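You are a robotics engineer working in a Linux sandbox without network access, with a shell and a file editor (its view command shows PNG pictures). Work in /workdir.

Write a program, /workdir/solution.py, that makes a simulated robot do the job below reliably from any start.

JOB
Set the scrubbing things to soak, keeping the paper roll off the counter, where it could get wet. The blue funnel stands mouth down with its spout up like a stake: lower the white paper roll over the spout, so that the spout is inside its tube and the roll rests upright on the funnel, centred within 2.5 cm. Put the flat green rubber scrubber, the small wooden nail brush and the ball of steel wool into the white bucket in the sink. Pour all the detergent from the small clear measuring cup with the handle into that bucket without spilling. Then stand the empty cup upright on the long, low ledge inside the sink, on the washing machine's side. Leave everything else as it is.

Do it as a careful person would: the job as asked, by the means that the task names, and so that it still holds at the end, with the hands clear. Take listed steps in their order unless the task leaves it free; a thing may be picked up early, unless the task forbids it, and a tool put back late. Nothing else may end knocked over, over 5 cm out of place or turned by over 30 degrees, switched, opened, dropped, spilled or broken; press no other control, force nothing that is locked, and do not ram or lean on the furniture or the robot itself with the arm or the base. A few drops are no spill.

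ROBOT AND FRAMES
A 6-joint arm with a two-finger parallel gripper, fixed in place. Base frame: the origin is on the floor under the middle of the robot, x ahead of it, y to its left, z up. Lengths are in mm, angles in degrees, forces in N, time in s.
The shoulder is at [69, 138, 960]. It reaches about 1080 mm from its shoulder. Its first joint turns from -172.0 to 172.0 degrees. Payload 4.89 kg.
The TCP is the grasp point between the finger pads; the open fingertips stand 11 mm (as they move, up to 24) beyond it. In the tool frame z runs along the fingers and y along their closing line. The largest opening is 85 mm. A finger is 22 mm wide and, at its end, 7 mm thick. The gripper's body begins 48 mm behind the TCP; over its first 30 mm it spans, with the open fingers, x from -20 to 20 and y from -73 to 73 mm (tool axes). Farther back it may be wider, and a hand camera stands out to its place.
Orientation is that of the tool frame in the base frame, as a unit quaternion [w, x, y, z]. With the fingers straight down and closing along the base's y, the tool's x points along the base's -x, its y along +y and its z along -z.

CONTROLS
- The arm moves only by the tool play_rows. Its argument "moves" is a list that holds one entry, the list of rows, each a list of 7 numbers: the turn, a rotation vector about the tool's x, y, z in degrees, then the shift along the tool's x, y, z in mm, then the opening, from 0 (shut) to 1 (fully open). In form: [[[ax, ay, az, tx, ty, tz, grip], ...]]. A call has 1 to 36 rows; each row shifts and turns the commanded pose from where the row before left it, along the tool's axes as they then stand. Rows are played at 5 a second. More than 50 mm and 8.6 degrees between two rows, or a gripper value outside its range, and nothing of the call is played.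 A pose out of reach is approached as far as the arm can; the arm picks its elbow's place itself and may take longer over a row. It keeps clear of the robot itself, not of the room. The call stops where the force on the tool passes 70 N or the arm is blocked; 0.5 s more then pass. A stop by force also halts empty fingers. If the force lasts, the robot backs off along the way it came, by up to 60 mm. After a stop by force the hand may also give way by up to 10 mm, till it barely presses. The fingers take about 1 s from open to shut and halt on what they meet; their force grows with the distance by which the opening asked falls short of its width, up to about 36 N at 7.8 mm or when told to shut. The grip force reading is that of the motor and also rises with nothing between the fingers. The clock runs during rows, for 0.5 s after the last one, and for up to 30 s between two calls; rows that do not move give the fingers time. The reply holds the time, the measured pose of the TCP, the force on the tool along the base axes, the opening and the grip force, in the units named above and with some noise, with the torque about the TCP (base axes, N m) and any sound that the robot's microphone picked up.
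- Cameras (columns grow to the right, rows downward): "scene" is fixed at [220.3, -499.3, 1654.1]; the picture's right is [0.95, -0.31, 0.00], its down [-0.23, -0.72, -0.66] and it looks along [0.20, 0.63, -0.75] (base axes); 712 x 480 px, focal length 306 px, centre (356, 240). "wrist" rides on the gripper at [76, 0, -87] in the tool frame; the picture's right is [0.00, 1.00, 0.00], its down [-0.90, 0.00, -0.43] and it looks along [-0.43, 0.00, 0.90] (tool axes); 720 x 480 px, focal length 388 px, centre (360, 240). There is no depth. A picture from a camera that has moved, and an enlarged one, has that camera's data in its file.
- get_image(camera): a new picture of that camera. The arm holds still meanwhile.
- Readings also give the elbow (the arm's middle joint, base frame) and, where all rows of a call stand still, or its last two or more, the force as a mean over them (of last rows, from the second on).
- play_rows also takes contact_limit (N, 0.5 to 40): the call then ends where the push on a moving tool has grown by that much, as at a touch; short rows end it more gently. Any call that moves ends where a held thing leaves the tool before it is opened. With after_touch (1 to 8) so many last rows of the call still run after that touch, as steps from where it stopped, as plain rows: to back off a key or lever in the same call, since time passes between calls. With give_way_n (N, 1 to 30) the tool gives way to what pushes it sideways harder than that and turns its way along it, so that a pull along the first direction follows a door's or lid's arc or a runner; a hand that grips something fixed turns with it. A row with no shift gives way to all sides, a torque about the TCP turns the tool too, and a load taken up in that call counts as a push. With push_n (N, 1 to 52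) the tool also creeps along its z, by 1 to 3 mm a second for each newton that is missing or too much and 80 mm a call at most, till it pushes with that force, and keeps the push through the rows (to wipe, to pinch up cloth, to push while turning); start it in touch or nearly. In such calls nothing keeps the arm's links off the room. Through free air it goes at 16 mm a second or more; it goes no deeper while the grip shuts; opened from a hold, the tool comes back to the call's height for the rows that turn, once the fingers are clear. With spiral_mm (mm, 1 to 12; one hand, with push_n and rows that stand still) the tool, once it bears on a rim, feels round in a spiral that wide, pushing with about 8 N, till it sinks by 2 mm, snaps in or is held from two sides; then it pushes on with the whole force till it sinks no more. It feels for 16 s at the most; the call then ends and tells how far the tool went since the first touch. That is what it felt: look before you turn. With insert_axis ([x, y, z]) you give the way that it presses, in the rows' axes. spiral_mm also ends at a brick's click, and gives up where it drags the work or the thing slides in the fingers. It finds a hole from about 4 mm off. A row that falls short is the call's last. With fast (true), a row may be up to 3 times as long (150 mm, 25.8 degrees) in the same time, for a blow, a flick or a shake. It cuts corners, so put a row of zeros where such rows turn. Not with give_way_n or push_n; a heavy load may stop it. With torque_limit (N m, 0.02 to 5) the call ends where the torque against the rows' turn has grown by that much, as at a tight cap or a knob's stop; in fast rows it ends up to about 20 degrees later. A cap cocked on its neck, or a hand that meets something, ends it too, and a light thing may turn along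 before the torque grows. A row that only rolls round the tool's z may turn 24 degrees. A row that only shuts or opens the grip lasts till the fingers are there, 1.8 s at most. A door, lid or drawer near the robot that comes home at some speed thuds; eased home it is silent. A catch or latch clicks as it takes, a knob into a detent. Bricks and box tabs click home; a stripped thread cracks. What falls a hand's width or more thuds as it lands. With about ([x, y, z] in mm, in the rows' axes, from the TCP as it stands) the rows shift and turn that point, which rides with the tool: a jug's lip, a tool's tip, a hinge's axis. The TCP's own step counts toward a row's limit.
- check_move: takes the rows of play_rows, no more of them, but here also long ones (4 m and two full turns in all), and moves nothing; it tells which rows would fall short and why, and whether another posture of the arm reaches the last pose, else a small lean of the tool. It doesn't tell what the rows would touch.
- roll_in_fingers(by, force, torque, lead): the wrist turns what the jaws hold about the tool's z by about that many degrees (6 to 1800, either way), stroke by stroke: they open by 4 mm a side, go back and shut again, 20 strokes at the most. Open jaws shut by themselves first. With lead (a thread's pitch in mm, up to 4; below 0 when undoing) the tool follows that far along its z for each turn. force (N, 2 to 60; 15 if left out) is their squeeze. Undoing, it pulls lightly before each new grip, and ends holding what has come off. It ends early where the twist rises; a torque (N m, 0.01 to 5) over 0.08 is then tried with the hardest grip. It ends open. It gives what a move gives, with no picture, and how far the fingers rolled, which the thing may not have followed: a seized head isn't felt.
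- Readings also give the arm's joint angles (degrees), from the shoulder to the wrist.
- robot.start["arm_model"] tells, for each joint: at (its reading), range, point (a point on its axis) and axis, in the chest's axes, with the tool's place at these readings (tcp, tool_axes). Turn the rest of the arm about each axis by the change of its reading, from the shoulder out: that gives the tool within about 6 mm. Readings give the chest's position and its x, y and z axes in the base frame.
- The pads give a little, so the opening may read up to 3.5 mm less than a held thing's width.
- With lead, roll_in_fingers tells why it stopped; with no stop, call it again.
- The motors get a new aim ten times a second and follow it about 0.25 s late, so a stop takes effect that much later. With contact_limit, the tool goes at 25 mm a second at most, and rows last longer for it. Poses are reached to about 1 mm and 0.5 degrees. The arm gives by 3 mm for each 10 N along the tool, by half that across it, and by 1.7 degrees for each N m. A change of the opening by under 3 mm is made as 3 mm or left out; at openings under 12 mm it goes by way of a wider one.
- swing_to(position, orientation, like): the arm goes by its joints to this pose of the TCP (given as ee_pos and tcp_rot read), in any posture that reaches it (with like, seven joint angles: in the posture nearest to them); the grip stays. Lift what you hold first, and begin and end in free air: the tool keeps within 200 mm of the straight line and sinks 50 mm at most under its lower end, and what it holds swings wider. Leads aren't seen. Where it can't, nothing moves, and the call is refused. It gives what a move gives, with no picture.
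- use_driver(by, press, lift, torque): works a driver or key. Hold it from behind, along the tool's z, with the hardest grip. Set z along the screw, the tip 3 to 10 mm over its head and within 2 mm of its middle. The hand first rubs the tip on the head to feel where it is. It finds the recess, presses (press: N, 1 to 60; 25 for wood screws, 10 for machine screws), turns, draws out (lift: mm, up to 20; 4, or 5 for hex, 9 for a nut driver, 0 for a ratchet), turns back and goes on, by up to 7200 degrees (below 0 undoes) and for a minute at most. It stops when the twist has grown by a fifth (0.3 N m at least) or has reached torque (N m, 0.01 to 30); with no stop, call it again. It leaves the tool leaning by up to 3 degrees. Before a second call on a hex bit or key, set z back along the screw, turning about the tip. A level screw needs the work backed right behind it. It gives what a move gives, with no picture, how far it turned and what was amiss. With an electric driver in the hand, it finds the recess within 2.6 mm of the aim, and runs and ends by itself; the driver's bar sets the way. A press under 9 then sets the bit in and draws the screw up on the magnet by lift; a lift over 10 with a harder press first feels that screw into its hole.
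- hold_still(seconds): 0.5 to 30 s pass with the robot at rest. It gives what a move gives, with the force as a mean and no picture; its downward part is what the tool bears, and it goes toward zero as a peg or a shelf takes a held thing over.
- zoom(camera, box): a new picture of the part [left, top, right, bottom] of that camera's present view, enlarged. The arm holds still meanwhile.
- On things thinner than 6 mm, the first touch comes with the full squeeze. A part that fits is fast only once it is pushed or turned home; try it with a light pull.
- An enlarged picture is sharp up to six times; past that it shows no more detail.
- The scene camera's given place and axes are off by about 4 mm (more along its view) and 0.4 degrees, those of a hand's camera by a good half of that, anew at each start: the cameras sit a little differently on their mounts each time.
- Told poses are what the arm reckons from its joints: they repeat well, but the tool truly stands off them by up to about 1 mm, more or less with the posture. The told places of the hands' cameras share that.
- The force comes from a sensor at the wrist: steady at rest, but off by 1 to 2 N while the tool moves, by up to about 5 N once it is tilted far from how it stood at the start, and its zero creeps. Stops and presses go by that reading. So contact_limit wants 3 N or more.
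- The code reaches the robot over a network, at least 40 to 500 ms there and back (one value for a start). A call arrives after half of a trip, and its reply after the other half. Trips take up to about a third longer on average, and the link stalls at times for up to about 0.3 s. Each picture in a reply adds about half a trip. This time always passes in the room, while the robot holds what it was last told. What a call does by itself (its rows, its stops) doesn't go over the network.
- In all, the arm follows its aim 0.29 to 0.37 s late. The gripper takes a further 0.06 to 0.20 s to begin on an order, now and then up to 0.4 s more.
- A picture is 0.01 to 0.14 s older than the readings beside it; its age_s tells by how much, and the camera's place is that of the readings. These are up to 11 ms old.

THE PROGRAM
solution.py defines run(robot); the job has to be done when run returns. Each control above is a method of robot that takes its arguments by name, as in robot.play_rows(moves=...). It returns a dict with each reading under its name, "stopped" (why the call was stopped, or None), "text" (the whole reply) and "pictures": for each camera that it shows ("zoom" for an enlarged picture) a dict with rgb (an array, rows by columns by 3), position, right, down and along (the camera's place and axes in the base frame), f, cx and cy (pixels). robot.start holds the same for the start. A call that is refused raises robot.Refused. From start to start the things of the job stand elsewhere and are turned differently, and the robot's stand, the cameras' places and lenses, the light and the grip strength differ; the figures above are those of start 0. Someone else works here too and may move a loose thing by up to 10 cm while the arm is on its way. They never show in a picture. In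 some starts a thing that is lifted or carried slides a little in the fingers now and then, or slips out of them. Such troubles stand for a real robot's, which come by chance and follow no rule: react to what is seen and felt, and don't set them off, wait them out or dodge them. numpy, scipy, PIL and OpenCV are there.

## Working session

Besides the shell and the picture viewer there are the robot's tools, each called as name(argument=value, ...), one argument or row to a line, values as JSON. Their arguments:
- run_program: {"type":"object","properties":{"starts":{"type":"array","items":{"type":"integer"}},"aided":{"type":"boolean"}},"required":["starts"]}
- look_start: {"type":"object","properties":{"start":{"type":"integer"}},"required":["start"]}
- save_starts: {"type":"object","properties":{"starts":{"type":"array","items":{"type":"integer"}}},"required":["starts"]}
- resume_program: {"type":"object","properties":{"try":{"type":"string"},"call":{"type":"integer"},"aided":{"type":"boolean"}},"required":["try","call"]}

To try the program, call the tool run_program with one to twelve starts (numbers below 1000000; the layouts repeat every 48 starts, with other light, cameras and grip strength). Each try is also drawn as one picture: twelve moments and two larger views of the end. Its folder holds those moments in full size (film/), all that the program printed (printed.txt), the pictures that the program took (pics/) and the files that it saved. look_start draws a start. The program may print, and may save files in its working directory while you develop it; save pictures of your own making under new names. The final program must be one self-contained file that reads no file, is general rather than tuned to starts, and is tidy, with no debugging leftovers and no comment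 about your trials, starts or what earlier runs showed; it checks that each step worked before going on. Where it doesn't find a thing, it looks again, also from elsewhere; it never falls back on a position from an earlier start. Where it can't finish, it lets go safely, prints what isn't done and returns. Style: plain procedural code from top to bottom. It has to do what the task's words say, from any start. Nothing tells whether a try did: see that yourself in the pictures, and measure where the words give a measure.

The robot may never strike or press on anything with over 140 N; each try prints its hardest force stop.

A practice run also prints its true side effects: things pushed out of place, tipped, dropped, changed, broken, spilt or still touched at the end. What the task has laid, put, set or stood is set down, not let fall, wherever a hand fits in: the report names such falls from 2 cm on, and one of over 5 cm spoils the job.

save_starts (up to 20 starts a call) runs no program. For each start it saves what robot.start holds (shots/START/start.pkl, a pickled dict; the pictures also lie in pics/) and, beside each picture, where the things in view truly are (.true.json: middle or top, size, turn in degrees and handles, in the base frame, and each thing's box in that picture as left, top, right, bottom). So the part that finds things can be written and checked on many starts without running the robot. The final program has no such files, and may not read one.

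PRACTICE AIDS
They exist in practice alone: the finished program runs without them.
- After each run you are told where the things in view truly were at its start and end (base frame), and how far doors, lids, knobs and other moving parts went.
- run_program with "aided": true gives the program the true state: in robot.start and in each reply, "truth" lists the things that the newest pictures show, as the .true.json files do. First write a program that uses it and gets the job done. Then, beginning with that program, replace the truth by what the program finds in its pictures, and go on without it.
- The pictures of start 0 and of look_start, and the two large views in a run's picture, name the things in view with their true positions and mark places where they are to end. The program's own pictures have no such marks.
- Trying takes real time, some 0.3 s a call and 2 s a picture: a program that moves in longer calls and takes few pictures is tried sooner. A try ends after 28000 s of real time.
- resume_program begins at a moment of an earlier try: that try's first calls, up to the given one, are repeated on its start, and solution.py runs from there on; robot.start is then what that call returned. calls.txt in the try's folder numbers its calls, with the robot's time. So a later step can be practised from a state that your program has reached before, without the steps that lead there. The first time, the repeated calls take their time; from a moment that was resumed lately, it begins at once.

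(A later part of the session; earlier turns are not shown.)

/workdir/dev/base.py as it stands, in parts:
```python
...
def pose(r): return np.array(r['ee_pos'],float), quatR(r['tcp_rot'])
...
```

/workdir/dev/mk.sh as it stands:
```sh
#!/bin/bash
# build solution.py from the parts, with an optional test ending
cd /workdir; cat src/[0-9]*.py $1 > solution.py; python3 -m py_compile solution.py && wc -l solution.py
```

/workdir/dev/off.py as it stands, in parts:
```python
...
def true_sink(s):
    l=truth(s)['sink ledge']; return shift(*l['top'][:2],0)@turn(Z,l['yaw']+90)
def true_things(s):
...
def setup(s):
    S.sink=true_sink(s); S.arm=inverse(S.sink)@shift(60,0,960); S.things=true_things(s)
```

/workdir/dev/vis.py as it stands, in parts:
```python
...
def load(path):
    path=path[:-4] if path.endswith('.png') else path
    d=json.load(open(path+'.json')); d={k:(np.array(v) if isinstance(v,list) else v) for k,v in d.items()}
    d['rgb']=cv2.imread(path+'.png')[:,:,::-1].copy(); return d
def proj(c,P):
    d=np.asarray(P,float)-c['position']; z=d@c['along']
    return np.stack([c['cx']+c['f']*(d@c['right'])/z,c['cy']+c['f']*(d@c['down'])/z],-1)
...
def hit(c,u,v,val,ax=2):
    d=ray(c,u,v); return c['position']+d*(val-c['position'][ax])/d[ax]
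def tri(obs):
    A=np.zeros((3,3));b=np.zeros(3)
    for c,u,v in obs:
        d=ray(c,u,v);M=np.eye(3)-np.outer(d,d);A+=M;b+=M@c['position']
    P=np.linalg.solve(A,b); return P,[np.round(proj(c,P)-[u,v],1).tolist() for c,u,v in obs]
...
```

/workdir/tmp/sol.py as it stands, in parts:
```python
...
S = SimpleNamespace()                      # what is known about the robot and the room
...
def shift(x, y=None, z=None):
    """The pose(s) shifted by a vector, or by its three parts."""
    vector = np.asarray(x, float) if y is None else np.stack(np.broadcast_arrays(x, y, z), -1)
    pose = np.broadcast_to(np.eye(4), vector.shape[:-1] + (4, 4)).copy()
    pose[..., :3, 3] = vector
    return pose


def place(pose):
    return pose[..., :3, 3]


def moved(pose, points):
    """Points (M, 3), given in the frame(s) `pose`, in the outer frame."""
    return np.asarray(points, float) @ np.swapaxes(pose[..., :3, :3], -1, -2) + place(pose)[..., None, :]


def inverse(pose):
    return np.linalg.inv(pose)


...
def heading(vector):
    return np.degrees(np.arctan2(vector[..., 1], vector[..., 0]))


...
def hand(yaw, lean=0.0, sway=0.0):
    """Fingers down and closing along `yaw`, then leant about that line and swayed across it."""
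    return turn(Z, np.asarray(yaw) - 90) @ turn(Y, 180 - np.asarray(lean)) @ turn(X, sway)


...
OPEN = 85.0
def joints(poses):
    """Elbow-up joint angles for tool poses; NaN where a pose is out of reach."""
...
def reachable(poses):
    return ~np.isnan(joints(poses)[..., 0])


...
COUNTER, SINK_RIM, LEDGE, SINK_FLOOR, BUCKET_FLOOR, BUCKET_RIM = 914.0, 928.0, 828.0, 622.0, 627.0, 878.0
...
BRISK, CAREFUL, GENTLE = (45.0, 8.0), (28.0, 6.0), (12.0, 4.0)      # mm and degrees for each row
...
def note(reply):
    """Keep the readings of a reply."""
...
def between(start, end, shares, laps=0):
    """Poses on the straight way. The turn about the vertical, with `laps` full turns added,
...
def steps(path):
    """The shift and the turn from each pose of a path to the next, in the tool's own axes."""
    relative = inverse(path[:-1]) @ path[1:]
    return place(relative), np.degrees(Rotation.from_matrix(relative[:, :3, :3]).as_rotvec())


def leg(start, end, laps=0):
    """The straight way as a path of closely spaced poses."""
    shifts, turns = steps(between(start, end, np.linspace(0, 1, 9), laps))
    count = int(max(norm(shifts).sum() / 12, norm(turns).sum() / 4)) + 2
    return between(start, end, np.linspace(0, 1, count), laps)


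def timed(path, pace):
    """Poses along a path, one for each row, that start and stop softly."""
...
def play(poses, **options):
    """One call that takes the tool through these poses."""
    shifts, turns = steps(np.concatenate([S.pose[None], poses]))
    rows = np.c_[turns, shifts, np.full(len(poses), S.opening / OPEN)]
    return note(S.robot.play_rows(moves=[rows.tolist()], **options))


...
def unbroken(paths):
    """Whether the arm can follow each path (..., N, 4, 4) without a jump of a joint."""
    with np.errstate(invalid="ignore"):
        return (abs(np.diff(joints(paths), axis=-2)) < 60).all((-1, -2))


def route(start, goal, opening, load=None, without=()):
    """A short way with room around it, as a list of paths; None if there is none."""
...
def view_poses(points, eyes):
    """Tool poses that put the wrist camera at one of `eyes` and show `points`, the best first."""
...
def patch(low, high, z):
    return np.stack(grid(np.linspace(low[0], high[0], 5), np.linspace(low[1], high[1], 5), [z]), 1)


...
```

```bash
cd /workdir; sed -n 165,240p src/50_see.py; cat dev/off.py; grep -v '^TRUTH' dev/x_survey.py | cut -c1-220; cat dev/mont.py
```

```text
        flat, points, seen = top_view(cam, 926, place(S.arm)[:2] - 1400, place(S.arm)[:2] + 1400, step)
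        slope = np.stack(np.gradient(gaussian_filter(np.log(flat.mean(2) + 15), 1.0)), -1)
        field = field + slope / (norm(slope)[..., None] + 0.03) * cv2.erode(seen.astype(np.uint8), np.ones((5, 5)))[..., None]
    best, edges = (-np.inf, None), sink_edges()
    for yaw in np.arange(-180, 180, 2.0):
        rim, _, inward = placed(turn(Z, yaw), *edges)
        middle = moved(turn(Z, yaw), [[620, -240, 0]])[0] + place(S.arm)
        corner = ((middle[:2] - points[0, 0, :2]) / step).astype(int) - 60
        cells = (rim[:, :2] / step).round().astype(int) + corner
        if cells.min() < 0 or cells.max() + 120 > len(points):
            continue
        score = sum(field[i:i + 120, j:j + 120] @ d[:2] for (i, j), d in zip(cells, inward))
        i, j = np.unravel_index(score.argmax(), score.shape)
        if score[i, j] > best[0]:
            best = score[i, j], nudge([*(points[0, 0, :2] + step * (corner + [i, j])), yaw])
    move_sink(best[1], cams)
    return best[0] / len(edges[0])


def refine_sink(cam):
    edges = sink_edges()
    x, share = fit_edges(cam, cam.light, lambda x: placed(nudge(x), *edges), np.array([10, 10, 2.0]), (14, 7, 4), 0.03)
    if share > 0.45:
        move_sink(nudge(x), [cam, S.cameras["scene"]])
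    return share


def view_poses(points, eyes):
    """Tool poses that put the wrist camera at one of `eyes` and show `points`, the best first."""
    yaw, lean, sway = grid(np.arange(0, 360, 15), np.arange(-60, 21, 10), (-20, 0, 20))
    turns, eyes = hand(yaw, lean, sway), np.asarray(eyes, float)
    slope = slopes(shift(eyes[:, None] - place(turns @ S.mount)) @ turns @ S.mount, points)
    missed = 1 - ((abs(slope) < [0.85, 0.56]).all(-1) & ~behind_fingers(abs(slope) * [1.1, 0] + slope * [0, 1] + [0, 0.02])).mean(-1)
    poses = shift(eyes[:, None] - place(turns @ S.mount)) @ turns
    way = abs(joints(poses) - np.nan_to_num(joints(S.pose))).max(-1)
    cost = np.nan_to_num(10 * missed + way / 200 + 0.4 * np.arange(len(eyes))[:, None], nan=np.inf).ravel()
    order = np.argsort(cost)[:400]
    poses = poses.reshape(-1, 4, 4)[order]
    gap, crowded = crowding(poses, OPEN, spare=20)
    return poses[[i for i in np.argsort(cost[order] + crowded) if gap[i] > 15]]


def look_at(points, eyes, enlarged=False):
    """Bring the wrist camera to where it shows `points` and take a picture."""
    for pose in view_poses(points, eyes)[:8]:
        paths = route(S.pose, pose, OPEN)
        if paths is not None:
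            if paths:
                follow(paths, BRISK)
            return snap(around=points if enlarged else None)
    raise Trouble("no place to look from")


def patch(low, high, z):
    return np.stack(grid(np.linspace(low[0], high[0], 5), np.linspace(low[1], high[1], 5), [z]), 1)


def get_bearings(robot):
    """Calibrate the wrist camera and find the sink."""
    start = robot.start
    S.robot, S.sink, S.lens, S.opening, S.load = robot, np.eye(4), np.eye(4), OPEN, None
    S.arm = shift(start["chest position"] + np.array(start["arm_model"]["point"][0]) @ np.array(start["chest axes"]))
    S.arm[:3, :3] = np.array(start["chest axes"]).T
    S.things = {"unseen": shift(60, -150, COUNTER)}
    note(start)
    S.cameras = {name: camera(start["pictures"][name], name == "wrist") for name in ("scene", "wrist")}
    calibrate(S.cameras["wrist"])
    return search_sink(list(S.cameras.values()))


import sys,glob,types,json,pickle,os,time
sys.path.insert(0,'/workdir/dev')
import numpy as np, cv2
from mont import mont
np.set_printoptions(suppress=True,precision=1,linewidth=160)
def source(): return ''.join(open(f).read() for f in sorted(glob.glob('/workdir/src/[0-9]*.py')))
open('/workdir/tmp/sol.py','w').write(source()); sys.path.insert(0,'/workdir/tmp')
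from sol import *
import sol
NAMES={'kitchen roll':'roll','funnel':'funnel','silicone scrubber':'scrubber','bucket':'bucket','nail brush':'brush','steel scourer':'wool','measuring cup':'cup'}
def truth(s):
    d={}
    for c in ('scene','wrist'):
        for t in json.load(open(f'/workdir/shots/{s}/pics/000_{c}.true.json'))['things']: d[t['name']]=t
    return d
def start(s): return pickle.load(open(f'/workdir/shots/{s}/start.pkl','rb'))
def true_sink(s):
    l=truth(s)['sink ledge']; return shift(*l['top'][:2],0)@turn(Z,l['yaw']+90)
def true_things(s):
    K=true_sink(s);out={}
    for n,t in truth(s).items():
        if n in NAMES:
            P=inverse(K)@shift(*t['centre'][:2],0 if n=='bucket' else t['foot_top_z'][0])@turn(Z,t['yaw'])
            if n=='funnel': P=P@shift(-10,0,0)
            if n=='silicone scrubber': P=shift(278,494,928)@turn(Z,156)
            out[NAMES[n]]=P
    return out
def setup(s):
    S.sink=true_sink(s); S.arm=inverse(S.sink)@shift(60,0,960); S.things=true_things(s)
def run(robot):
    import pickle
    out={}
    get_bearings(robot); refine_sink(S.cameras['wrist'])
    def keep(name,cam): out[name]=dict(pose=S.sink@cam.pose,f=cam.f,centre=cam.centre,rgb=cam.rgb.clip(0,255).astype(np.uint8),tcp=S.sink@S.pose,sink=S.sink)
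    cam=look_at(patch((-240,-215),(370,-20),930),[(x,y,z) for z in(1450,1400) for x,y in((0,-60),(-80,-40),(-150,0))]); calibrate(cam); a=refine_sink(cam); keep('A',cam)
    cam=look_at(patch((-240,450),(370,685),930),[(x,y,z) for z in(1380,1320) for x,y in((40,520),(-40,480),(-120,440))]); calibrate(cam); b=refine_sink(cam); keep('B',cam)
    K=inverse(S.sink); T={t['name']:t for t in TRUTH[tuple(robot.start['ee_pos'])]}
    for n in ('nail brush','steel scourer','measuring cup','silicone scrubber'):
        c=moved(K,[T[n]['centre']])[0]
        try:
            cam=look_at(patch(c[:2]-70,c[:2]+70,950),[c*[1,1,0]+[0,dy,z] for dy in(0,-30,-70) for z in(1200,1260)],True); keep(n,cam)
        except Trouble as e: print(n,e)
    cam=look_at(patch((-140,100),(220,500),880),[(x,290,z) for z in(1300,1350) for x in(30,-60)]); refine_sink(cam); keep('C',cam)
    for n,z0,zs in (('kitchen roll',1144,(1400,1440)),('funnel',914,(1300,1380,1430))):
        c=moved(K,[T[n]['centre']])[0]
        try:
            cam=look_at(patch(c[:2]-85,c[:2]+85,z0),[c*[1,1,0]+[dx,dy,z] for dx,dy in((0,0),(-40,50),(-80,110)) for z in zs],True); keep(n,cam)
        except Trouble as e: print(n,e)
    pickle.dump(out,open('views.pkl','wb'))
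import sys,cv2,numpy as np
def mont(files,out,cols=2,scale=1.0,labels=None):
    ims=[cv2.imread(f) if isinstance(f,str) else f for f in files]
    h=max(i.shape[0] for i in ims);w=max(i.shape[1] for i in ims)
    rows=(len(ims)+cols-1)//cols
    M=np.zeros((rows*h,cols*w,3),np.uint8)
    for k,i in enumerate(ims):
        r,c=divmod(k,cols);M[r*h:r*h+i.shape[0],c*w:c*w+i.shape[1]]=i
        l=labels[k] if labels else (files[k][-34:] if isinstance(files[k],str) else str(k))
        cv2.putText(M,str(l),(c*w+4,r*h+14),0,0.45,(0,255,255),1)
    if scale!=1: M=cv2.resize(M,None,fx=scale,fy=scale,interpolation=cv2.INTER_AREA if scale<1 else cv2.INTER_CUBIC)
    cv2.imwrite(out,M)
if __name__=='__main__':
    mont(sys.argv[4:],sys.argv[1],int(sys.argv[2]),float(sys.argv[3]))
```

```bash
cd /workdir; ls runs; cat runs/010_start17/printed.txt | cut -c1-250 | tail -20; cat runs/010_start17/calls.txt | cut -c1-400 | tail -12
```

```text
002_start1
004_start0
005_start0
006_start0
007_start0
008_start0
009_start22
009_start9
010_start11
010_start15
010_start17
010_start20
010_start3
010_start31
010_start32
010_start33
010_start34
010_start4
kitchen roll a move was cut short: the arm did not get there
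6 14.1 s zoom
7 18.1 s play_rows
8 18.1 s zoom
9 20.6 s play_rows
10 20.6 s zoom
11 22.7 s play_rows
12 22.7 s zoom
13 25.9 s play_rows
14 26.0 s get_image
15 28.4 s play_rows
16 31.0 s play_rows
17 31.1 s zoom
```

```bash
cd /workdir; ls runs/010_start17 runs/010_start17/pics runs/010_start17/film; cat runs/010_start17/calls.txt; cd dev; cat > t4.py <<'E'
from off import *
v=pickle.load(open('../runs/010_start17/views.pkl','rb'))
print(v.keys())
setup(17); 
K=inverse(S.sink)
for k in v: print(k, place(K@v[k]['tcp']), joints(K@v[k]['tcp']))
S.things={"unseen": shift(60, -150, COUNTER)}
S.pose=K@v['C']['tcp']; S.mount=inverse(v['C']['tcp'])@v['C']['pose']
c=place(true_things(17)['roll'])
P=view_poses(patch(c[:2]-85,c[:2]+85,1144),[c*[1,1,0]+[dx,dy,z] for dx,dy in((0,0),(-40,50),(-80,110)) for z in (1400,1440)])
for p in P[:3]:
    print(place(p),joints(p), place(S.sink@p))
    r=route(S.pose,p,OPEN)
    if r: 
        for path in r: print(len(path), joints(path)[::4])
        break
E
python3 t4.py
```

```text
runs/010_start17:
calls.txt
film
film.png
pics
printed.txt
solution.py
views.pkl

runs/010_start17/film:
00_0s.png
01_0s.png
02_9s.png
03_9s.png
04_18s.png
05_18s.png
06_26s.png
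07_26s.png
08_31s.png
09_31s.png
10_31s.png
11_31s.png

runs/010_start17/pics:
000_scene.json
000_scene.png
000_wrist.json
000_wrist.png
002_wrist.json
002_wrist.png
005_wrist.json
005_wrist.png
007_zoom.json
007_zoom.png
010_zoom.json
010_zoom.png
012_zoom.json
012_zoom.png
014_zoom.json
014_zoom.png
017_wrist.json
017_wrist.png
021_zoom.json
021_zoom.png
1 4.8 s play_rows
2 4.8 s get_image
3 9.2 s play_rows
4 9.2 s get_image
5 14.0 s play_rows
6 14.1 s zoom
7 18.1 s play_rows
8 18.1 s zoom
9 20.6 s play_rows
10 20.6 s zoom
11 22.7 s play_rows
12 22.7 s zoom
13 25.9 s play_rows
14 26.0 s get_image
15 28.4 s play_rows
16 31.0 s play_rows
17 31.1 s zoom
dict_keys(['A', 'B', 'nail brush', 'steel scourer', 'measuring cup', 'silicone scrubber', 'C', 'funnel'])
A [  -3.9  -20.7 1344. ] [ -79.9    9.8   54.1   75.4  106.4 -126.7]
B [  38.5  572.9 1281.4] [-23.   28.2  32.6  57.1  99.4 -68. ]
nail brush [-148.1  601.5 1093.9] [-23.8   3.6  92.3  83.   74.7  49.3]
steel scourer [  22.1  577.1 1094.1] [-33.7  10.9  88.4 103.5  70.1 102. ]
measuring cup [ 216.1  582.2 1093.1] [-34.7  32.6  60.4 106.3  75.  131.7]
silicone scrubber [ 255.8  472.3 1094.2] [-42.7  31.8  61.9 108.4  76.3 138.8]
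C [ -80.8  290.  1188.1] [-63.4 -28.4 116.2 116.8  80.8 163.9]
funnel [   1.5 -139.7 1193.1] [-97.4   7.7  81.2 107.4  82.6 158.9]
[-191.  -137.  1334.1] [-115.5   -8.3   75.8   85.7   81.5  155.8] [  10.1 -497.8 1334.1]
40 [[ -63.4  -28.4  116.2  116.8   80.8  163.9]
 [ -70.7  -30.   114.1  111.7   79.9  161.4]
 [ -78.   -30.6  111.6  107.1   79.   158.7]
 [ -85.   -30.2  108.5  103.    78.4  156.3]
 [ -91.6  -28.9  105.1   99.5   78.1  154.3]
 [ -97.4  -26.8  101.2   96.6   78.1  153. ]
 [-102.5  -23.9   96.9   94.1   78.4  152.4]
 [-106.8  -20.4   92.1   91.9   79.   152.5]
 [-110.4  -16.4   86.8   89.8   79.8  153.2]
 [-113.5  -12.    80.8   87.6   80.7  154.5]]
```

```bash
cd /workdir; cat > dev/x_t.py <<'E'
def run(robot):
    start=robot.start
    S.robot, S.sink, S.lens, S.opening, S.load = robot, np.eye(4), np.eye(4), OPEN, None
    S.arm=shift(60,0,960)
    note(robot.hold_still(seconds=0.5)); print(S.pose.round(2))
    goal=np.array(GOAL)
    P=timed(leg(S.pose,goal),BRISK)
    sh,tu=steps(np.concatenate([S.pose[None],P]))
    rows=np.c_[tu,sh,np.ones(len(P))]
    r=robot.check_move(moves=[rows.tolist()]); print(r['text']); print({k:v for k,v in r.items() if k not in('text','pictures')})
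    r=play(P); print(r['text']); print(joints(goal), place(goal))
E
cd dev; cat >> t4.py <<'E'
open('x_t.py','a').write('GOAL=%r\n'%(S.sink@p).tolist())
E
python3 t4.py >/dev/null; cd ..; dev/mk.sh dev/x_t.py
```

```text
655 solution.py
```

resume_program(
  try="010_start17",
  call=14,
)

```text
start 17: the program ran to its end; ended at 30 s after 3 calls; force stops 0; side effects: none; picture: runs/011_start17/film.png
truly, at the start (base frame, mm): kitchen roll middle [11.0, -537.0, 1029.0], turned -133.0 degrees; funnel middle [155.0, -672.0, 976.0], turned 117.0 degrees; silicone scrubber middle [798.0, -382.0, 935.0], turned -135.0 degrees; bucket middle [500.0, -352.0, 751.0], turned -129.0 degrees; nail brush middle [551.0, 32.0, 931.0], turned 11.0 degrees; steel scourer middle [714.0, -93.0, 931.0], turned 107.0 degrees; measuring cup middle [845.0, -265.0, 957.0], turned 169.0 degrees; sink ledge top [242.0, -536.0, 828.0], turned -135.0 degrees; night light middle [774.0, -94.0, 1216.0], turned -45.0 degrees
truly, at the end (base frame, mm): kitchen roll middle [11.0, -537.0, 1029.0], turned -133.0 degrees; funnel middle [155.0, -672.0, 976.0], turned 117.0 degrees; silicone scrubber middle [798.0, -382.0, 935.0], turned -135.0 degrees; bucket middle [500.0, -352.0, 751.0], turned -129.0 degrees; nail brush middle [551.0, 32.0, 931.0], turned 11.0 degrees; steel scourer middle [714.0, -93.0, 931.0], turned 107.0 degrees; measuring cup middle [845.0, -265.0, 957.0], turned 169.0 degrees; sink ledge top [242.0, -536.0, 828.0], turned -135.0 degrees; hand soap pump middle [378.0, -647.0, 976.0], slid to -0.0 (shut 0.0, open 9.0)
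truly, parts that move: hand soap pump slides from 0 (shut) to 9 (open) mm: -0 at the start, -0 to -0 on the way, -0 at the end; castile soap pump slides from 0 (shut) to 9 (open) mm: -0 at the start, -0 to -0 on the way, -0 at the end; swivel spout turns from -35 (shut) to 60 (open) degrees: 35.5 at the start, 35.5 to 35.5 on the way, 35.5 at the end; hot tap handle turns from 0 (shut) to 80 (open) degrees: 0 at the start, 0 to 0 on the way, 0 at the end; cold tap handle turns from 0 (shut) to 80 (open) degrees: 0 at the start, 0 to 0 on the way, 0 at the end; bucket handle turns from 0 (shut) to 164 (open) degrees: -0 at the start, -0 to -0 on the way, -0 at the end
[[ 6.1000e-01 -7.1000e-01  3.5000e-01  3.9000e+02]
 [-6.1000e-01 -7.1000e-01 -3.6000e-01 -2.7390e+02]
 [ 5.0000e-01  0.0000e+00 -8.6000e-01  1.1879e+03]
 [ 0.0000e+00  0.0000e+00  0.0000e+00  1.0000e+00]]
would fall short: row 8, 9, 10, 11, 12, 13 (row 8: the arm would meet the robot's body; short by 22.0 mm and 2.0 degrees; no clear posture reaches the last pose from here)
{'stopped': None, 'would fall short': "row 8, 9, 10, 11, 12, 13 (row 8: the arm would meet the robot's body; short by 22.0 mm and 2.0 degrees; no clear posture reaches the last pose from here)"}
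time_s: 29.5
ee_pos: [166.0, -405.6, 1274.7]
tcp_rot: [0.122, 0.794, -0.571, 0.169]
force: [0.3, 0.3, -0.8]
wrist_torque: [-0.08, -0.01, -0.01]
gripper_width: 85.0
grasp_force: 0.0
joint angles: [-101.2, -24.7, 0.0, 97.9, 94.5, 78.3, 152.3]
elbow: [101.0, 173.1, 1346.1]
out of reach, approached as far as the arm can: row 8 (row 8: the arm would meet the robot's body; short by 22.0 mm and 2.0 degrees)
joints allow a turn about the tool's z of: [0.0, -320.0]
chest position: [-0.0, -0.0, 959.8]
chest axes: [[1.0, -0.0001, 0.0], [0.0001, 1.0, 0.0], [0.0, 0.0, 1.0]]
[-115.54950945   -8.29726914   75.84315612   85.72496327   81.51733571
  155.81002519] [  10.12343839 -497.80034163 1334.06637824]
```

View /workdir/runs/011_start17/film.png

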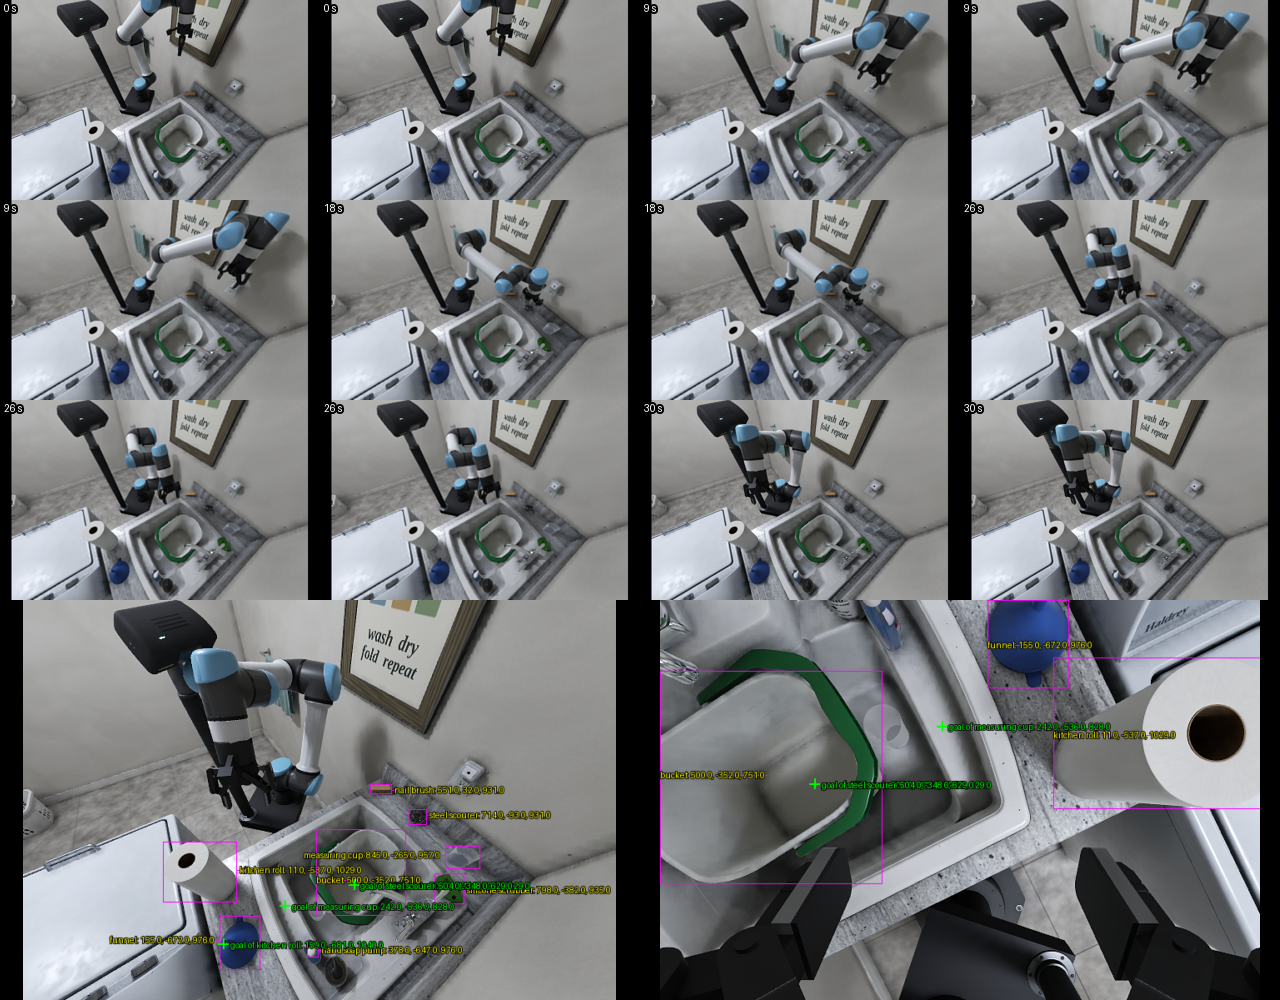

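```bash
cd /workdir/dev; cat > t5.py <<'E'
from off import *
for s in range(0,36):
    st=start(s); K=true_sink(s)
    p=np.array(st['pictures']['scene']['position'])
    print(s, p, moved(inverse(K),[p])[0], place(inverse(K)), round(heading(K[:3,0])))
print([k for k in st]); print(st['arm_model'])
E
python3 t5.py
```

```text
0 [ 220.3 -499.3 1654.1] [-379.7 -291.3 1654.1] [-600.  208.    0.] 0
1 [ 400.5 -499.4 1654.1] [-199.5 -291.4 1654.1] [-600.  208.    0.] 0
2 [ 400.  -499.6 1653.9] [-200.  -191.6 1653.9] [-600.  308.    0.] 0
3 [ 400.5 -649.4 1654. ] [-199.5 -491.4 1654. ] [-600.  158.    0.] 0
4 [ 222.5  500.3 1651.4] [ -89.2  504.  1651.4] [-600.3  307.6    0. ] 45
5 [ 399.7  649.8 1653.8] [ 141.8  434.9 1653.8] [-600.3  258.1    0. ] 45
6 [ 220.4 -499.2 1654.1] [-379.6 -291.2 1654.1] [-600.  208.    0.] 0
7 [ 400.6 -649.5 1654. ] [-249.4 -441.5 1654. ] [-650.  208.    0.] 0
8 [ 400.2 -499.4 1653.9] [-199.8 -291.4 1653.9] [-600.  208.    0.] 0
9 [ 220.3 -649.6 1653.9] [ -84.9    4.7 1653.9] [-700.   308.3    0. ] -45
10 [ 220.   649.5 1653.9] [  14.5  561.8 1653.9] [-600.3  258.1    0. ] 45
11 [ 220.3 -499.7 1653.9] [ -91.2  -89.4 1653.9] [-600.3  108.2    0. ] -45
12 [ 400.1 -500.  1653.7] [ -13.4   87.  1653.7] [-649.8  157.7    0. ] -45
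13 [ 400.1 -649.1 1654.1] [-199.9 -441.1 1654.1] [-600.  208.    0.] 0
14 [ 400.5 -649.2 1654.2] [-249.5 -441.2 1654.2] [-650.  208.    0.] 0
15 [ 400.2 -498.9 1494.5] [-670.1 -328.2 1494.5] [-600.3  307.6    0. ] 45
16 [ 400.1 -499.3 1654. ] [-199.9 -291.3 1654. ] [-600.  208.    0.] 0
17 [ 399.8 -649.2 1654. ] [ 191.6   31.5 1654. ] [-550.1  207.9    0. ] -45
18 [ 400.1 -499.9 1653.7] [  86.3   87.8 1653.7] [-550.1  158.4    0. ] -45
19 [ 400.4 -649.2 1654.1] [-149.6 -491.2 1654.1] [-550.  158.    0.] 0
20 [ 400.1 -499.4 1654. ] [-149.9 -141.4 1654. ] [-550.  358.    0.] 0
21 [ 220.3  649.5 1653.9] [  15.4  511.4 1653.9] [-599.6  207.9    0. ] 45
22 [  50.2  499.7 1653.8] [-261.7  525.7 1653.8] [-650.5  207.9    0. ] 45
23 [ 220.6 -499.4 1654. ] [-379.4 -191.4 1654. ] [-600.  308.    0.] 0
24 [ 400.  -499.9 1653.8] [  36.7  137.2 1653.8] [-599.6  207.9    0. ] -45
25 [ 399.8 -499.9 1653.8] [  35.9   37.4 1653.8] [-600.3  108.2    0. ] -45
26 [  50.6  499.7 1493.9] [-261.4  525.5 1493.9] [-650.5  207.9    0. ] 45
27 [ 399.7 -649.5 1654. ] [  41.9  131.7 1654. ] [-700.   308.3    0. ] -45
28 [  50.8 -499.4 1494.3] [-549.2 -241.4 1494.3] [-600.  258.    0.] 0
29 [  50.5  499.7 1653.9] [-210.6  525.5 1653.9] [-599.6  207.9    0. ] 45
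30 [ 399.8 -649.7 1653.8] [ 141.8   81.4 1653.8] [-600.3  258.1    0. ] -45
31 [ 400.4 -499.1 1494.2] [-199.6 -341.1 1494.2] [-600.  158.    0.] 0
32 [  50.8 -499.4 1494.3] [-549.2 -291.4 1494.3] [-600.  208.    0.] 0
33 [ 399.6  649.7 1653.8] [ 141.6  434.9 1653.8] [-600.3  258.1    0. ] 45
34 [ 400.5 -647.  1652.5] [-149.5 -439.  1652.5] [-550.  208.    0.] 0
35 [ 400.1 -499.4 1654. ] [-199.9 -241.4 1654. ] [-600.  258.    0.] 0
['stopped', 'text', 'time_s', 'ee_pos', 'tcp_rot', 'force', 'wrist_torque', 'gripper_width', 'grasp_force', 'joint angles', 'elbow', 'chest position', 'chest axes', 'pictures', 'arm_model']
{'at': [-61.83, -16.18, 0.0, 73.58, 57.33, 90.02, -61.76], 'range': [[-170.0, 170.0], [-95.0, 112.0], [0.0, 0.0], [2.0, 164.0], [-66.0, 273.0], [-170.0, 170.0], [-175.0, 175.0]], 'point': [[60.0, 0.0, 0.0], [181.7, 65.2, 0.0], [181.7, 65.2, 0.0], [10.3, 107.7, 408.2], [166.2, -183.4, 619.4], [278.1, -123.5, 619.4], [325.3, -211.6, 519.3]], 'axis': [[0.0, 0.0, 1.0], [0.8815, 0.4721, 0.0], [0.0, 0.0, 0.0], [0.8815, 0.4721, 0.0], [-0.8815, -0.4721, 0.0], [-0.4721, 0.8815, 0.0012], [-0.0009, 0.0008, -1.0]], 'slides': [False, False, False, False, False, False, False], 'tcp': [325.1, -211.4, 377.2], 'tool_axes': [[-1.0, 0.0012, 0.0009], [0.0012, 1.0, 0.0008], [-0.0009, 0.0008, -1.0]]}
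```

```bash
cd /workdir; python3 dev/mont.py tmp/m.png 3 0.75 shots/{22,26,5,17,3,33}/pics/000_scene.png; cat dev/vis.py; cat runs/011_start17/film/*.json 2>/dev/null | head -5; ls runs/011_start17 runs/011_start17/film
```

```text
import json,cv2,numpy as np,sys
sys.path.insert(0,'/workdir/dev')
from mont import mont
def load(path):
    path=path[:-4] if path.endswith('.png') else path
    d=json.load(open(path+'.json')); d={k:(np.array(v) if isinstance(v,list) else v) for k,v in d.items()}
    d['rgb']=cv2.imread(path+'.png')[:,:,::-1].copy(); return d
def proj(c,P):
    d=np.asarray(P,float)-c['position']; z=d@c['along']
    return np.stack([c['cx']+c['f']*(d@c['right'])/z,c['cy']+c['f']*(d@c['down'])/z],-1)
def ray(c,u,v):
    d=c['along']+c['right']*(u-c['cx'])/c['f']+c['down']*(v-c['cy'])/c['f']; return d/np.linalg.norm(d)
def hit(c,u,v,val,ax=2):
    d=ray(c,u,v); return c['position']+d*(val-c['position'][ax])/d[ax]
def tri(obs):
    A=np.zeros((3,3));b=np.zeros(3)
    for c,u,v in obs:
        d=ray(c,u,v);M=np.eye(3)-np.outer(d,d);A+=M;b+=M@c['position']
    P=np.linalg.solve(A,b); return P,[np.round(proj(c,P)-[u,v],1).tolist() for c,u,v in obs]
def ortho(c,z,x0,x1,y0,y1,s=1.0,grid=50,off=(0,0)):
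    """rows = x, cols = y"""
    xs=np.arange(x0,x1,1/s);ys=np.arange(y0,y1,1/s)
    P=np.stack(np.broadcast_arrays(xs[:,None]+off[0],ys[None,:]+off[1],z),-1)
    uv=(proj(c,P)-0.5).astype(np.float32)
    im=cv2.remap(c['rgb'][:,:,::-1].copy(),uv[...,0],uv[...,1],cv2.INTER_CUBIC)
    if grid:
        for x in range(int(np.ceil(x0/grid))*grid,x1,grid):
            cv2.putText(im,str(x),(0,int((x-x0)*s)+4),0,0.4,(0,255,255),1)
            for y in range(int(np.ceil(y0/grid))*grid,y1,grid):
                cv2.drawMarker(im,(int((y-y0)*s),int((x-x0)*s)),(0,0,255),cv2.MARKER_CROSS,5,1)
        for y in range(int(np.ceil(y0/grid))*grid,y1,grid): cv2.putText(im,str(y),(int((y-y0)*s)-12,28),0,0.4,(0,255,255),1)
    return im
runs/011_start17:
calls.txt
film
film.png
pics
printed.txt
solution.py

runs/011_start17/film:
00_0s.png
01_0s.png
02_9s.png
03_9s.png
04_9s.png
05_18s.png
06_18s.png
07_26s.png
08_26s.png
09_26s.png
10_30s.png
11_30s.png
```

View /workdir/tmp/m.png

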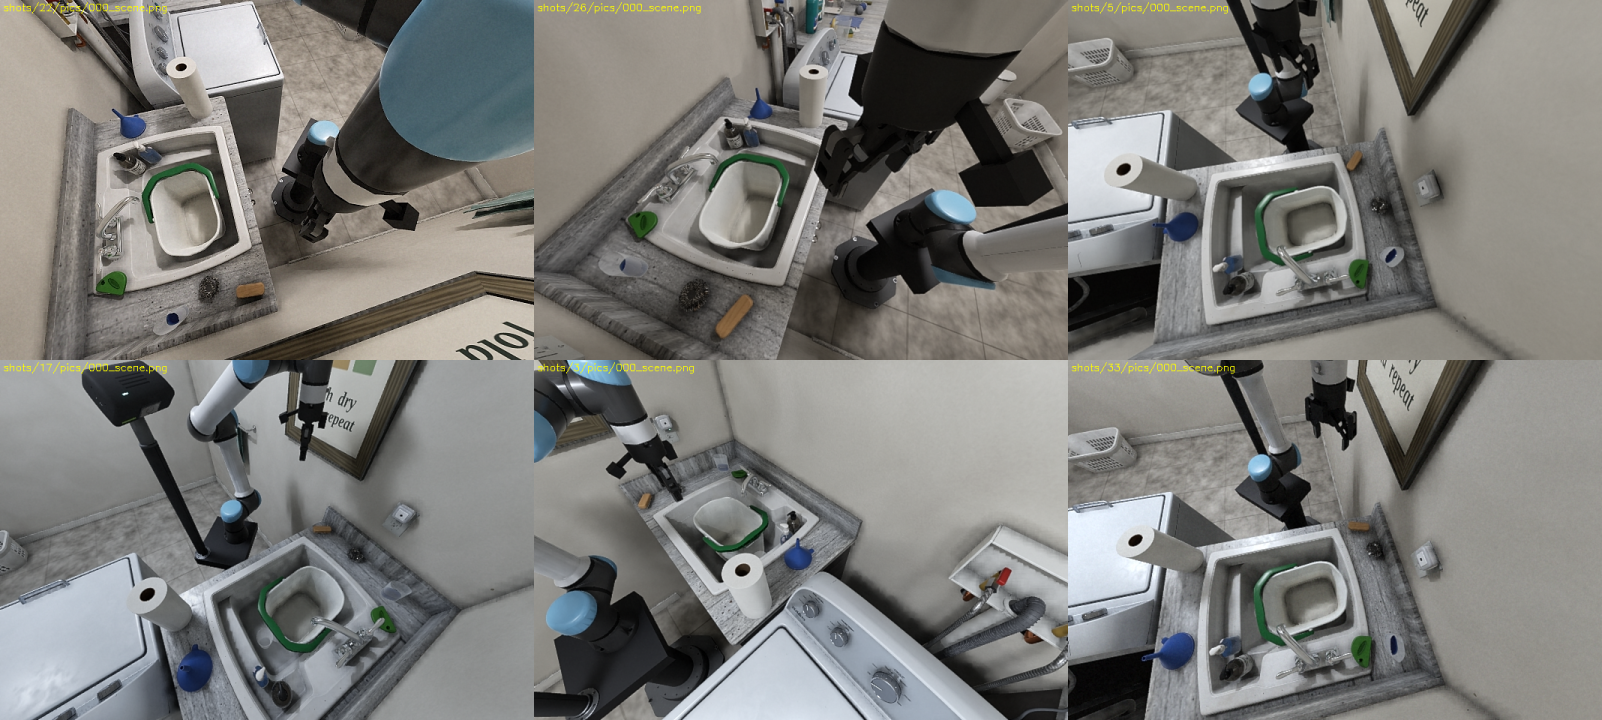

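```bash
cd /workdir; python3 dev/mont.py tmp/m.png 2 1.0 shots/{17,9,18,11}/pics/000_scene.png
```

```text
(no output)
```

View /workdir/tmp/m.png

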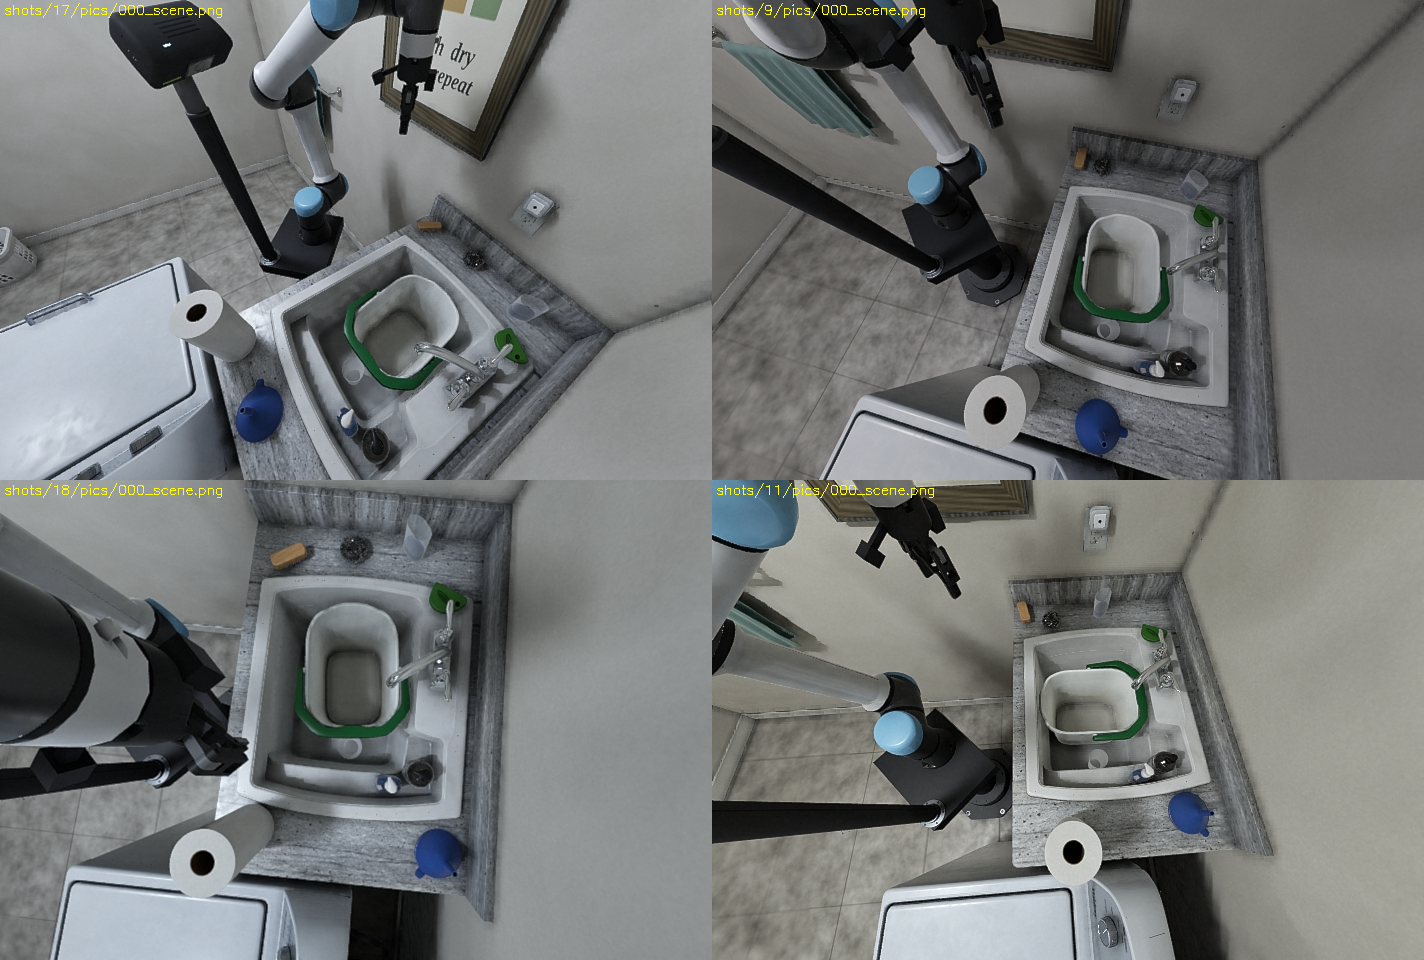

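```bash
cd /workdir/dev; cat > t5.py <<'E'
from vis import *
np.set_printoptions(suppress=True,precision=1)
c={s:load(f'../shots/{s}/pics/000_scene') for s in (17,9,18,11,27,30)}
P,e=tri([(c[17],271,260),(c[9],220,266),(c[18],160,291),(c[11],220,333)]);print(P,e)
for z in (1000,1200,1400,1500,1550,1600,1700): print(z,[proj(c[s],[P[0],P[1],z]) for s in (17,9,18,11)])
E
python3 t5.py; cd ..; python3 dev/mont.py tmp/m.png 2 1.0 shots/{27,30,12,24}/pics/000_scene.png
```

```text
[ -75.1 -179.4  810.9] [[-0.2, -2.3], [0.6, 3.0], [-3.2, -1.9], [3.9, -0.6]]
1000 [array([256. , 228.6]), array([187.1, 250.5]), array([ 98.7, 294.5]), array([185.3, 334. ])]
1200 [array([233.6, 184.3]), array([127.1, 217.4]), array([-16.1, 305.2]), array([109.1, 337.1])]
1400 [array([198.2, 114.5]), array([  0.9, 147.7]), array([-316.1,  333.1]), array([-90.3, 345.5])]
1500 [array([171.6,  61.9]), array([-134. ,   73.2]), array([-769.7,  375.4]), array([-392.6,  358.1])]
1550 [array([154.6,  28.3]), array([-249.1,    9.6]), array([-1343.1,   428.7]), array([-775.8,  374.1])]
1600 [array([134.2, -12.1]), array([-434.6,  -92.8]), array([-3107.2,   592.9]), array([-1962.7,   423.6])]
1700 [array([  77.6, -123.7]), array([-1688.6,  -785.4]), array([3572.9,  -28.8]), array([2468.7,  238.7])]
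```

View /workdir/tmp/m.png

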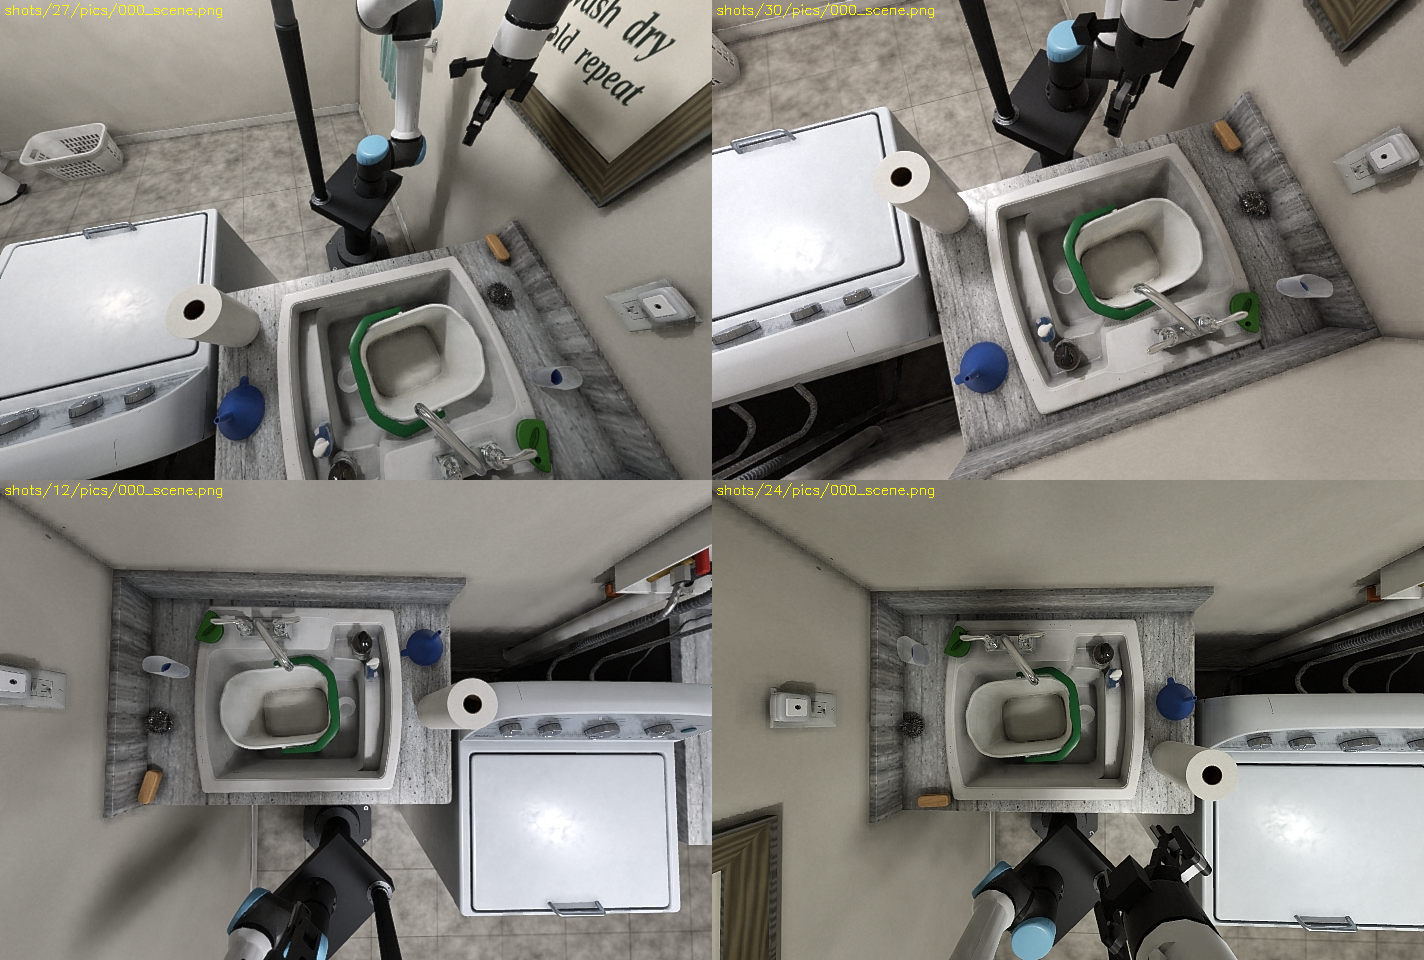

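```bash
cd /workdir/dev; cat > t5.py <<'E'
from vis import *
np.set_printoptions(suppress=True,precision=1)
c=load(f'../shots/17/pics/000_scene')
im=cv2.resize(c['rgb'][:130,80:280,::-1],None,fx=5,fy=5,interpolation=cv2.INTER_CUBIC); im=(255*(im/255.)**0.5).astype(np.uint8)
cv2.imwrite('../tmp/m.png',im)
for uv in((110,27),(152,88),(232,44),(216,66),(165,45)):
    print(uv,[hit(c,*uv,z) for z in(1470,1500,1530,1560)])
E
python3 t5.py
```

```text
(110, 27) [array([-593.2,  165.8, 1470. ]), array([-431.3,   33. , 1500. ]), array([-269.4,  -99.9, 1530. ]), array([-107.5, -232.8, 1560. ])]
(152, 88) [array([-100. , -230.3, 1470. ]), array([ -18.5, -298.6, 1500. ]), array([  63. , -366.9, 1530. ]), array([ 144.5, -435.2, 1560. ])]
(232, 44) [array([-108.1,   76.8, 1470. ]), array([ -25.3,  -41.6, 1500. ]), array([  57.5, -160. , 1530. ]), array([ 140.3, -278.3, 1560. ])]
(216, 66) [array([ -50.3,  -90.5, 1470. ]), array([  23.1, -181.6, 1500. ]), array([  96.5, -272.7, 1530. ]), array([ 169.9, -363.8, 1560. ])]
(165, 45) [array([-279.3,   28.7, 1470. ]), array([-168.6,  -81.8, 1500. ]), array([ -57.8, -192.3, 1530. ]), array([  52.9, -302.9, 1560. ])]
```

View /workdir/tmp/m.png

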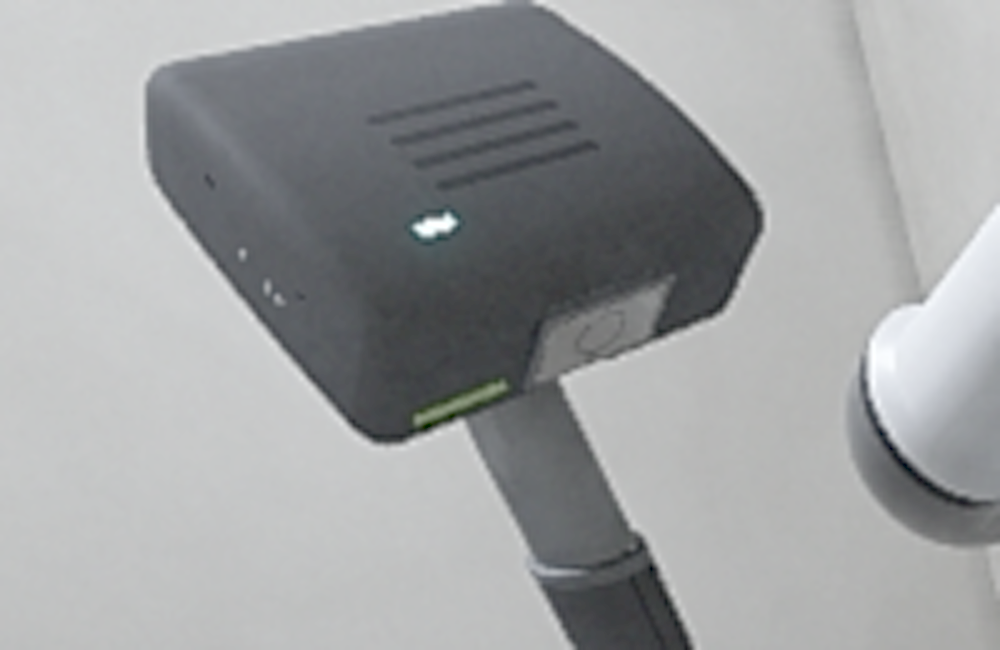

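```bash
cd /workdir; cat > dev/x_t.py <<'E'
def run(robot):
    import pickle
    S.robot, S.sink, S.lens, S.opening, S.load = robot, np.eye(4), np.eye(4), OPEN, None
    S.arm=shift(60,0,960)
    note(robot.start)
    rng=np.random.default_rng(1); out=[]
    while len(out)<260:
        a=np.radians(rng.uniform(-150,-40) if len(out)<180 else rng.uniform(-90,90)); r=rng.uniform(250,800)
        goal=shift(60+r*np.cos(a),r*np.sin(a),rng.uniform(950,1400) if len(out)<180 else rng.uniform(650,1300))@hand(rng.uniform(0,360),rng.uniform(-70,70),rng.uniform(-30,30))
        P=between(S.pose,goal,np.arange(1,37)/36)
        ok=reachable(P)
        if not ok.all() or not unbroken(P): continue
        sh,tu=steps(np.concatenate([S.pose[None],P]))
        rows=np.c_[tu,sh,np.ones(len(P))]
        try: t=robot.check_move(moves=[rows.tolist()])['text']
        except robot.Refused as e: t='refused '+str(e)
        out.append((P,t))
    pickle.dump(out,open('checks.pkl','wb'))
E
dev/mk.sh dev/x_t.py
```

```text
661 solution.py
```

run_program(
  starts=[17],
)

```text
start 17: the program ran to its end; ended at 16 s after 260 calls; force stops 0; side effects: none; picture: runs/012_start17/film.png
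truly, at the start (base frame, mm): kitchen roll middle [11.0, -537.0, 1029.0], turned -133.0 degrees; funnel middle [155.0, -672.0, 976.0], turned 117.0 degrees; silicone scrubber middle [798.0, -382.0, 935.0], turned -135.0 degrees; bucket middle [500.0, -352.0, 751.0], turned -129.0 degrees; nail brush middle [551.0, 32.0, 931.0], turned 11.0 degrees; steel scourer middle [714.0, -93.0, 931.0], turned 107.0 degrees; measuring cup middle [845.0, -265.0, 957.0], turned 169.0 degrees; sink ledge top [242.0, -536.0, 828.0], turned -135.0 degrees; night light middle [774.0, -94.0, 1216.0], turned -45.0 degrees
truly, at the end (base frame, mm): kitchen roll middle [11.0, -537.0, 1029.0], turned -133.0 degrees; funnel middle [155.0, -672.0, 976.0], turned 117.0 degrees; silicone scrubber middle [798.0, -382.0, 935.0], turned -135.0 degrees; bucket middle [500.0, -352.0, 751.0], turned -129.0 degrees; nail brush middle [551.0, 32.0, 931.0], turned 11.0 degrees; steel scourer middle [714.0, -93.0, 931.0], turned 107.0 degrees; measuring cup middle [845.0, -265.0, 957.0], turned 169.0 degrees; sink ledge top [242.0, -536.0, 828.0], turned -135.0 degrees; night light middle [774.0, -94.0, 1216.0], turned -45.0 degrees
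```

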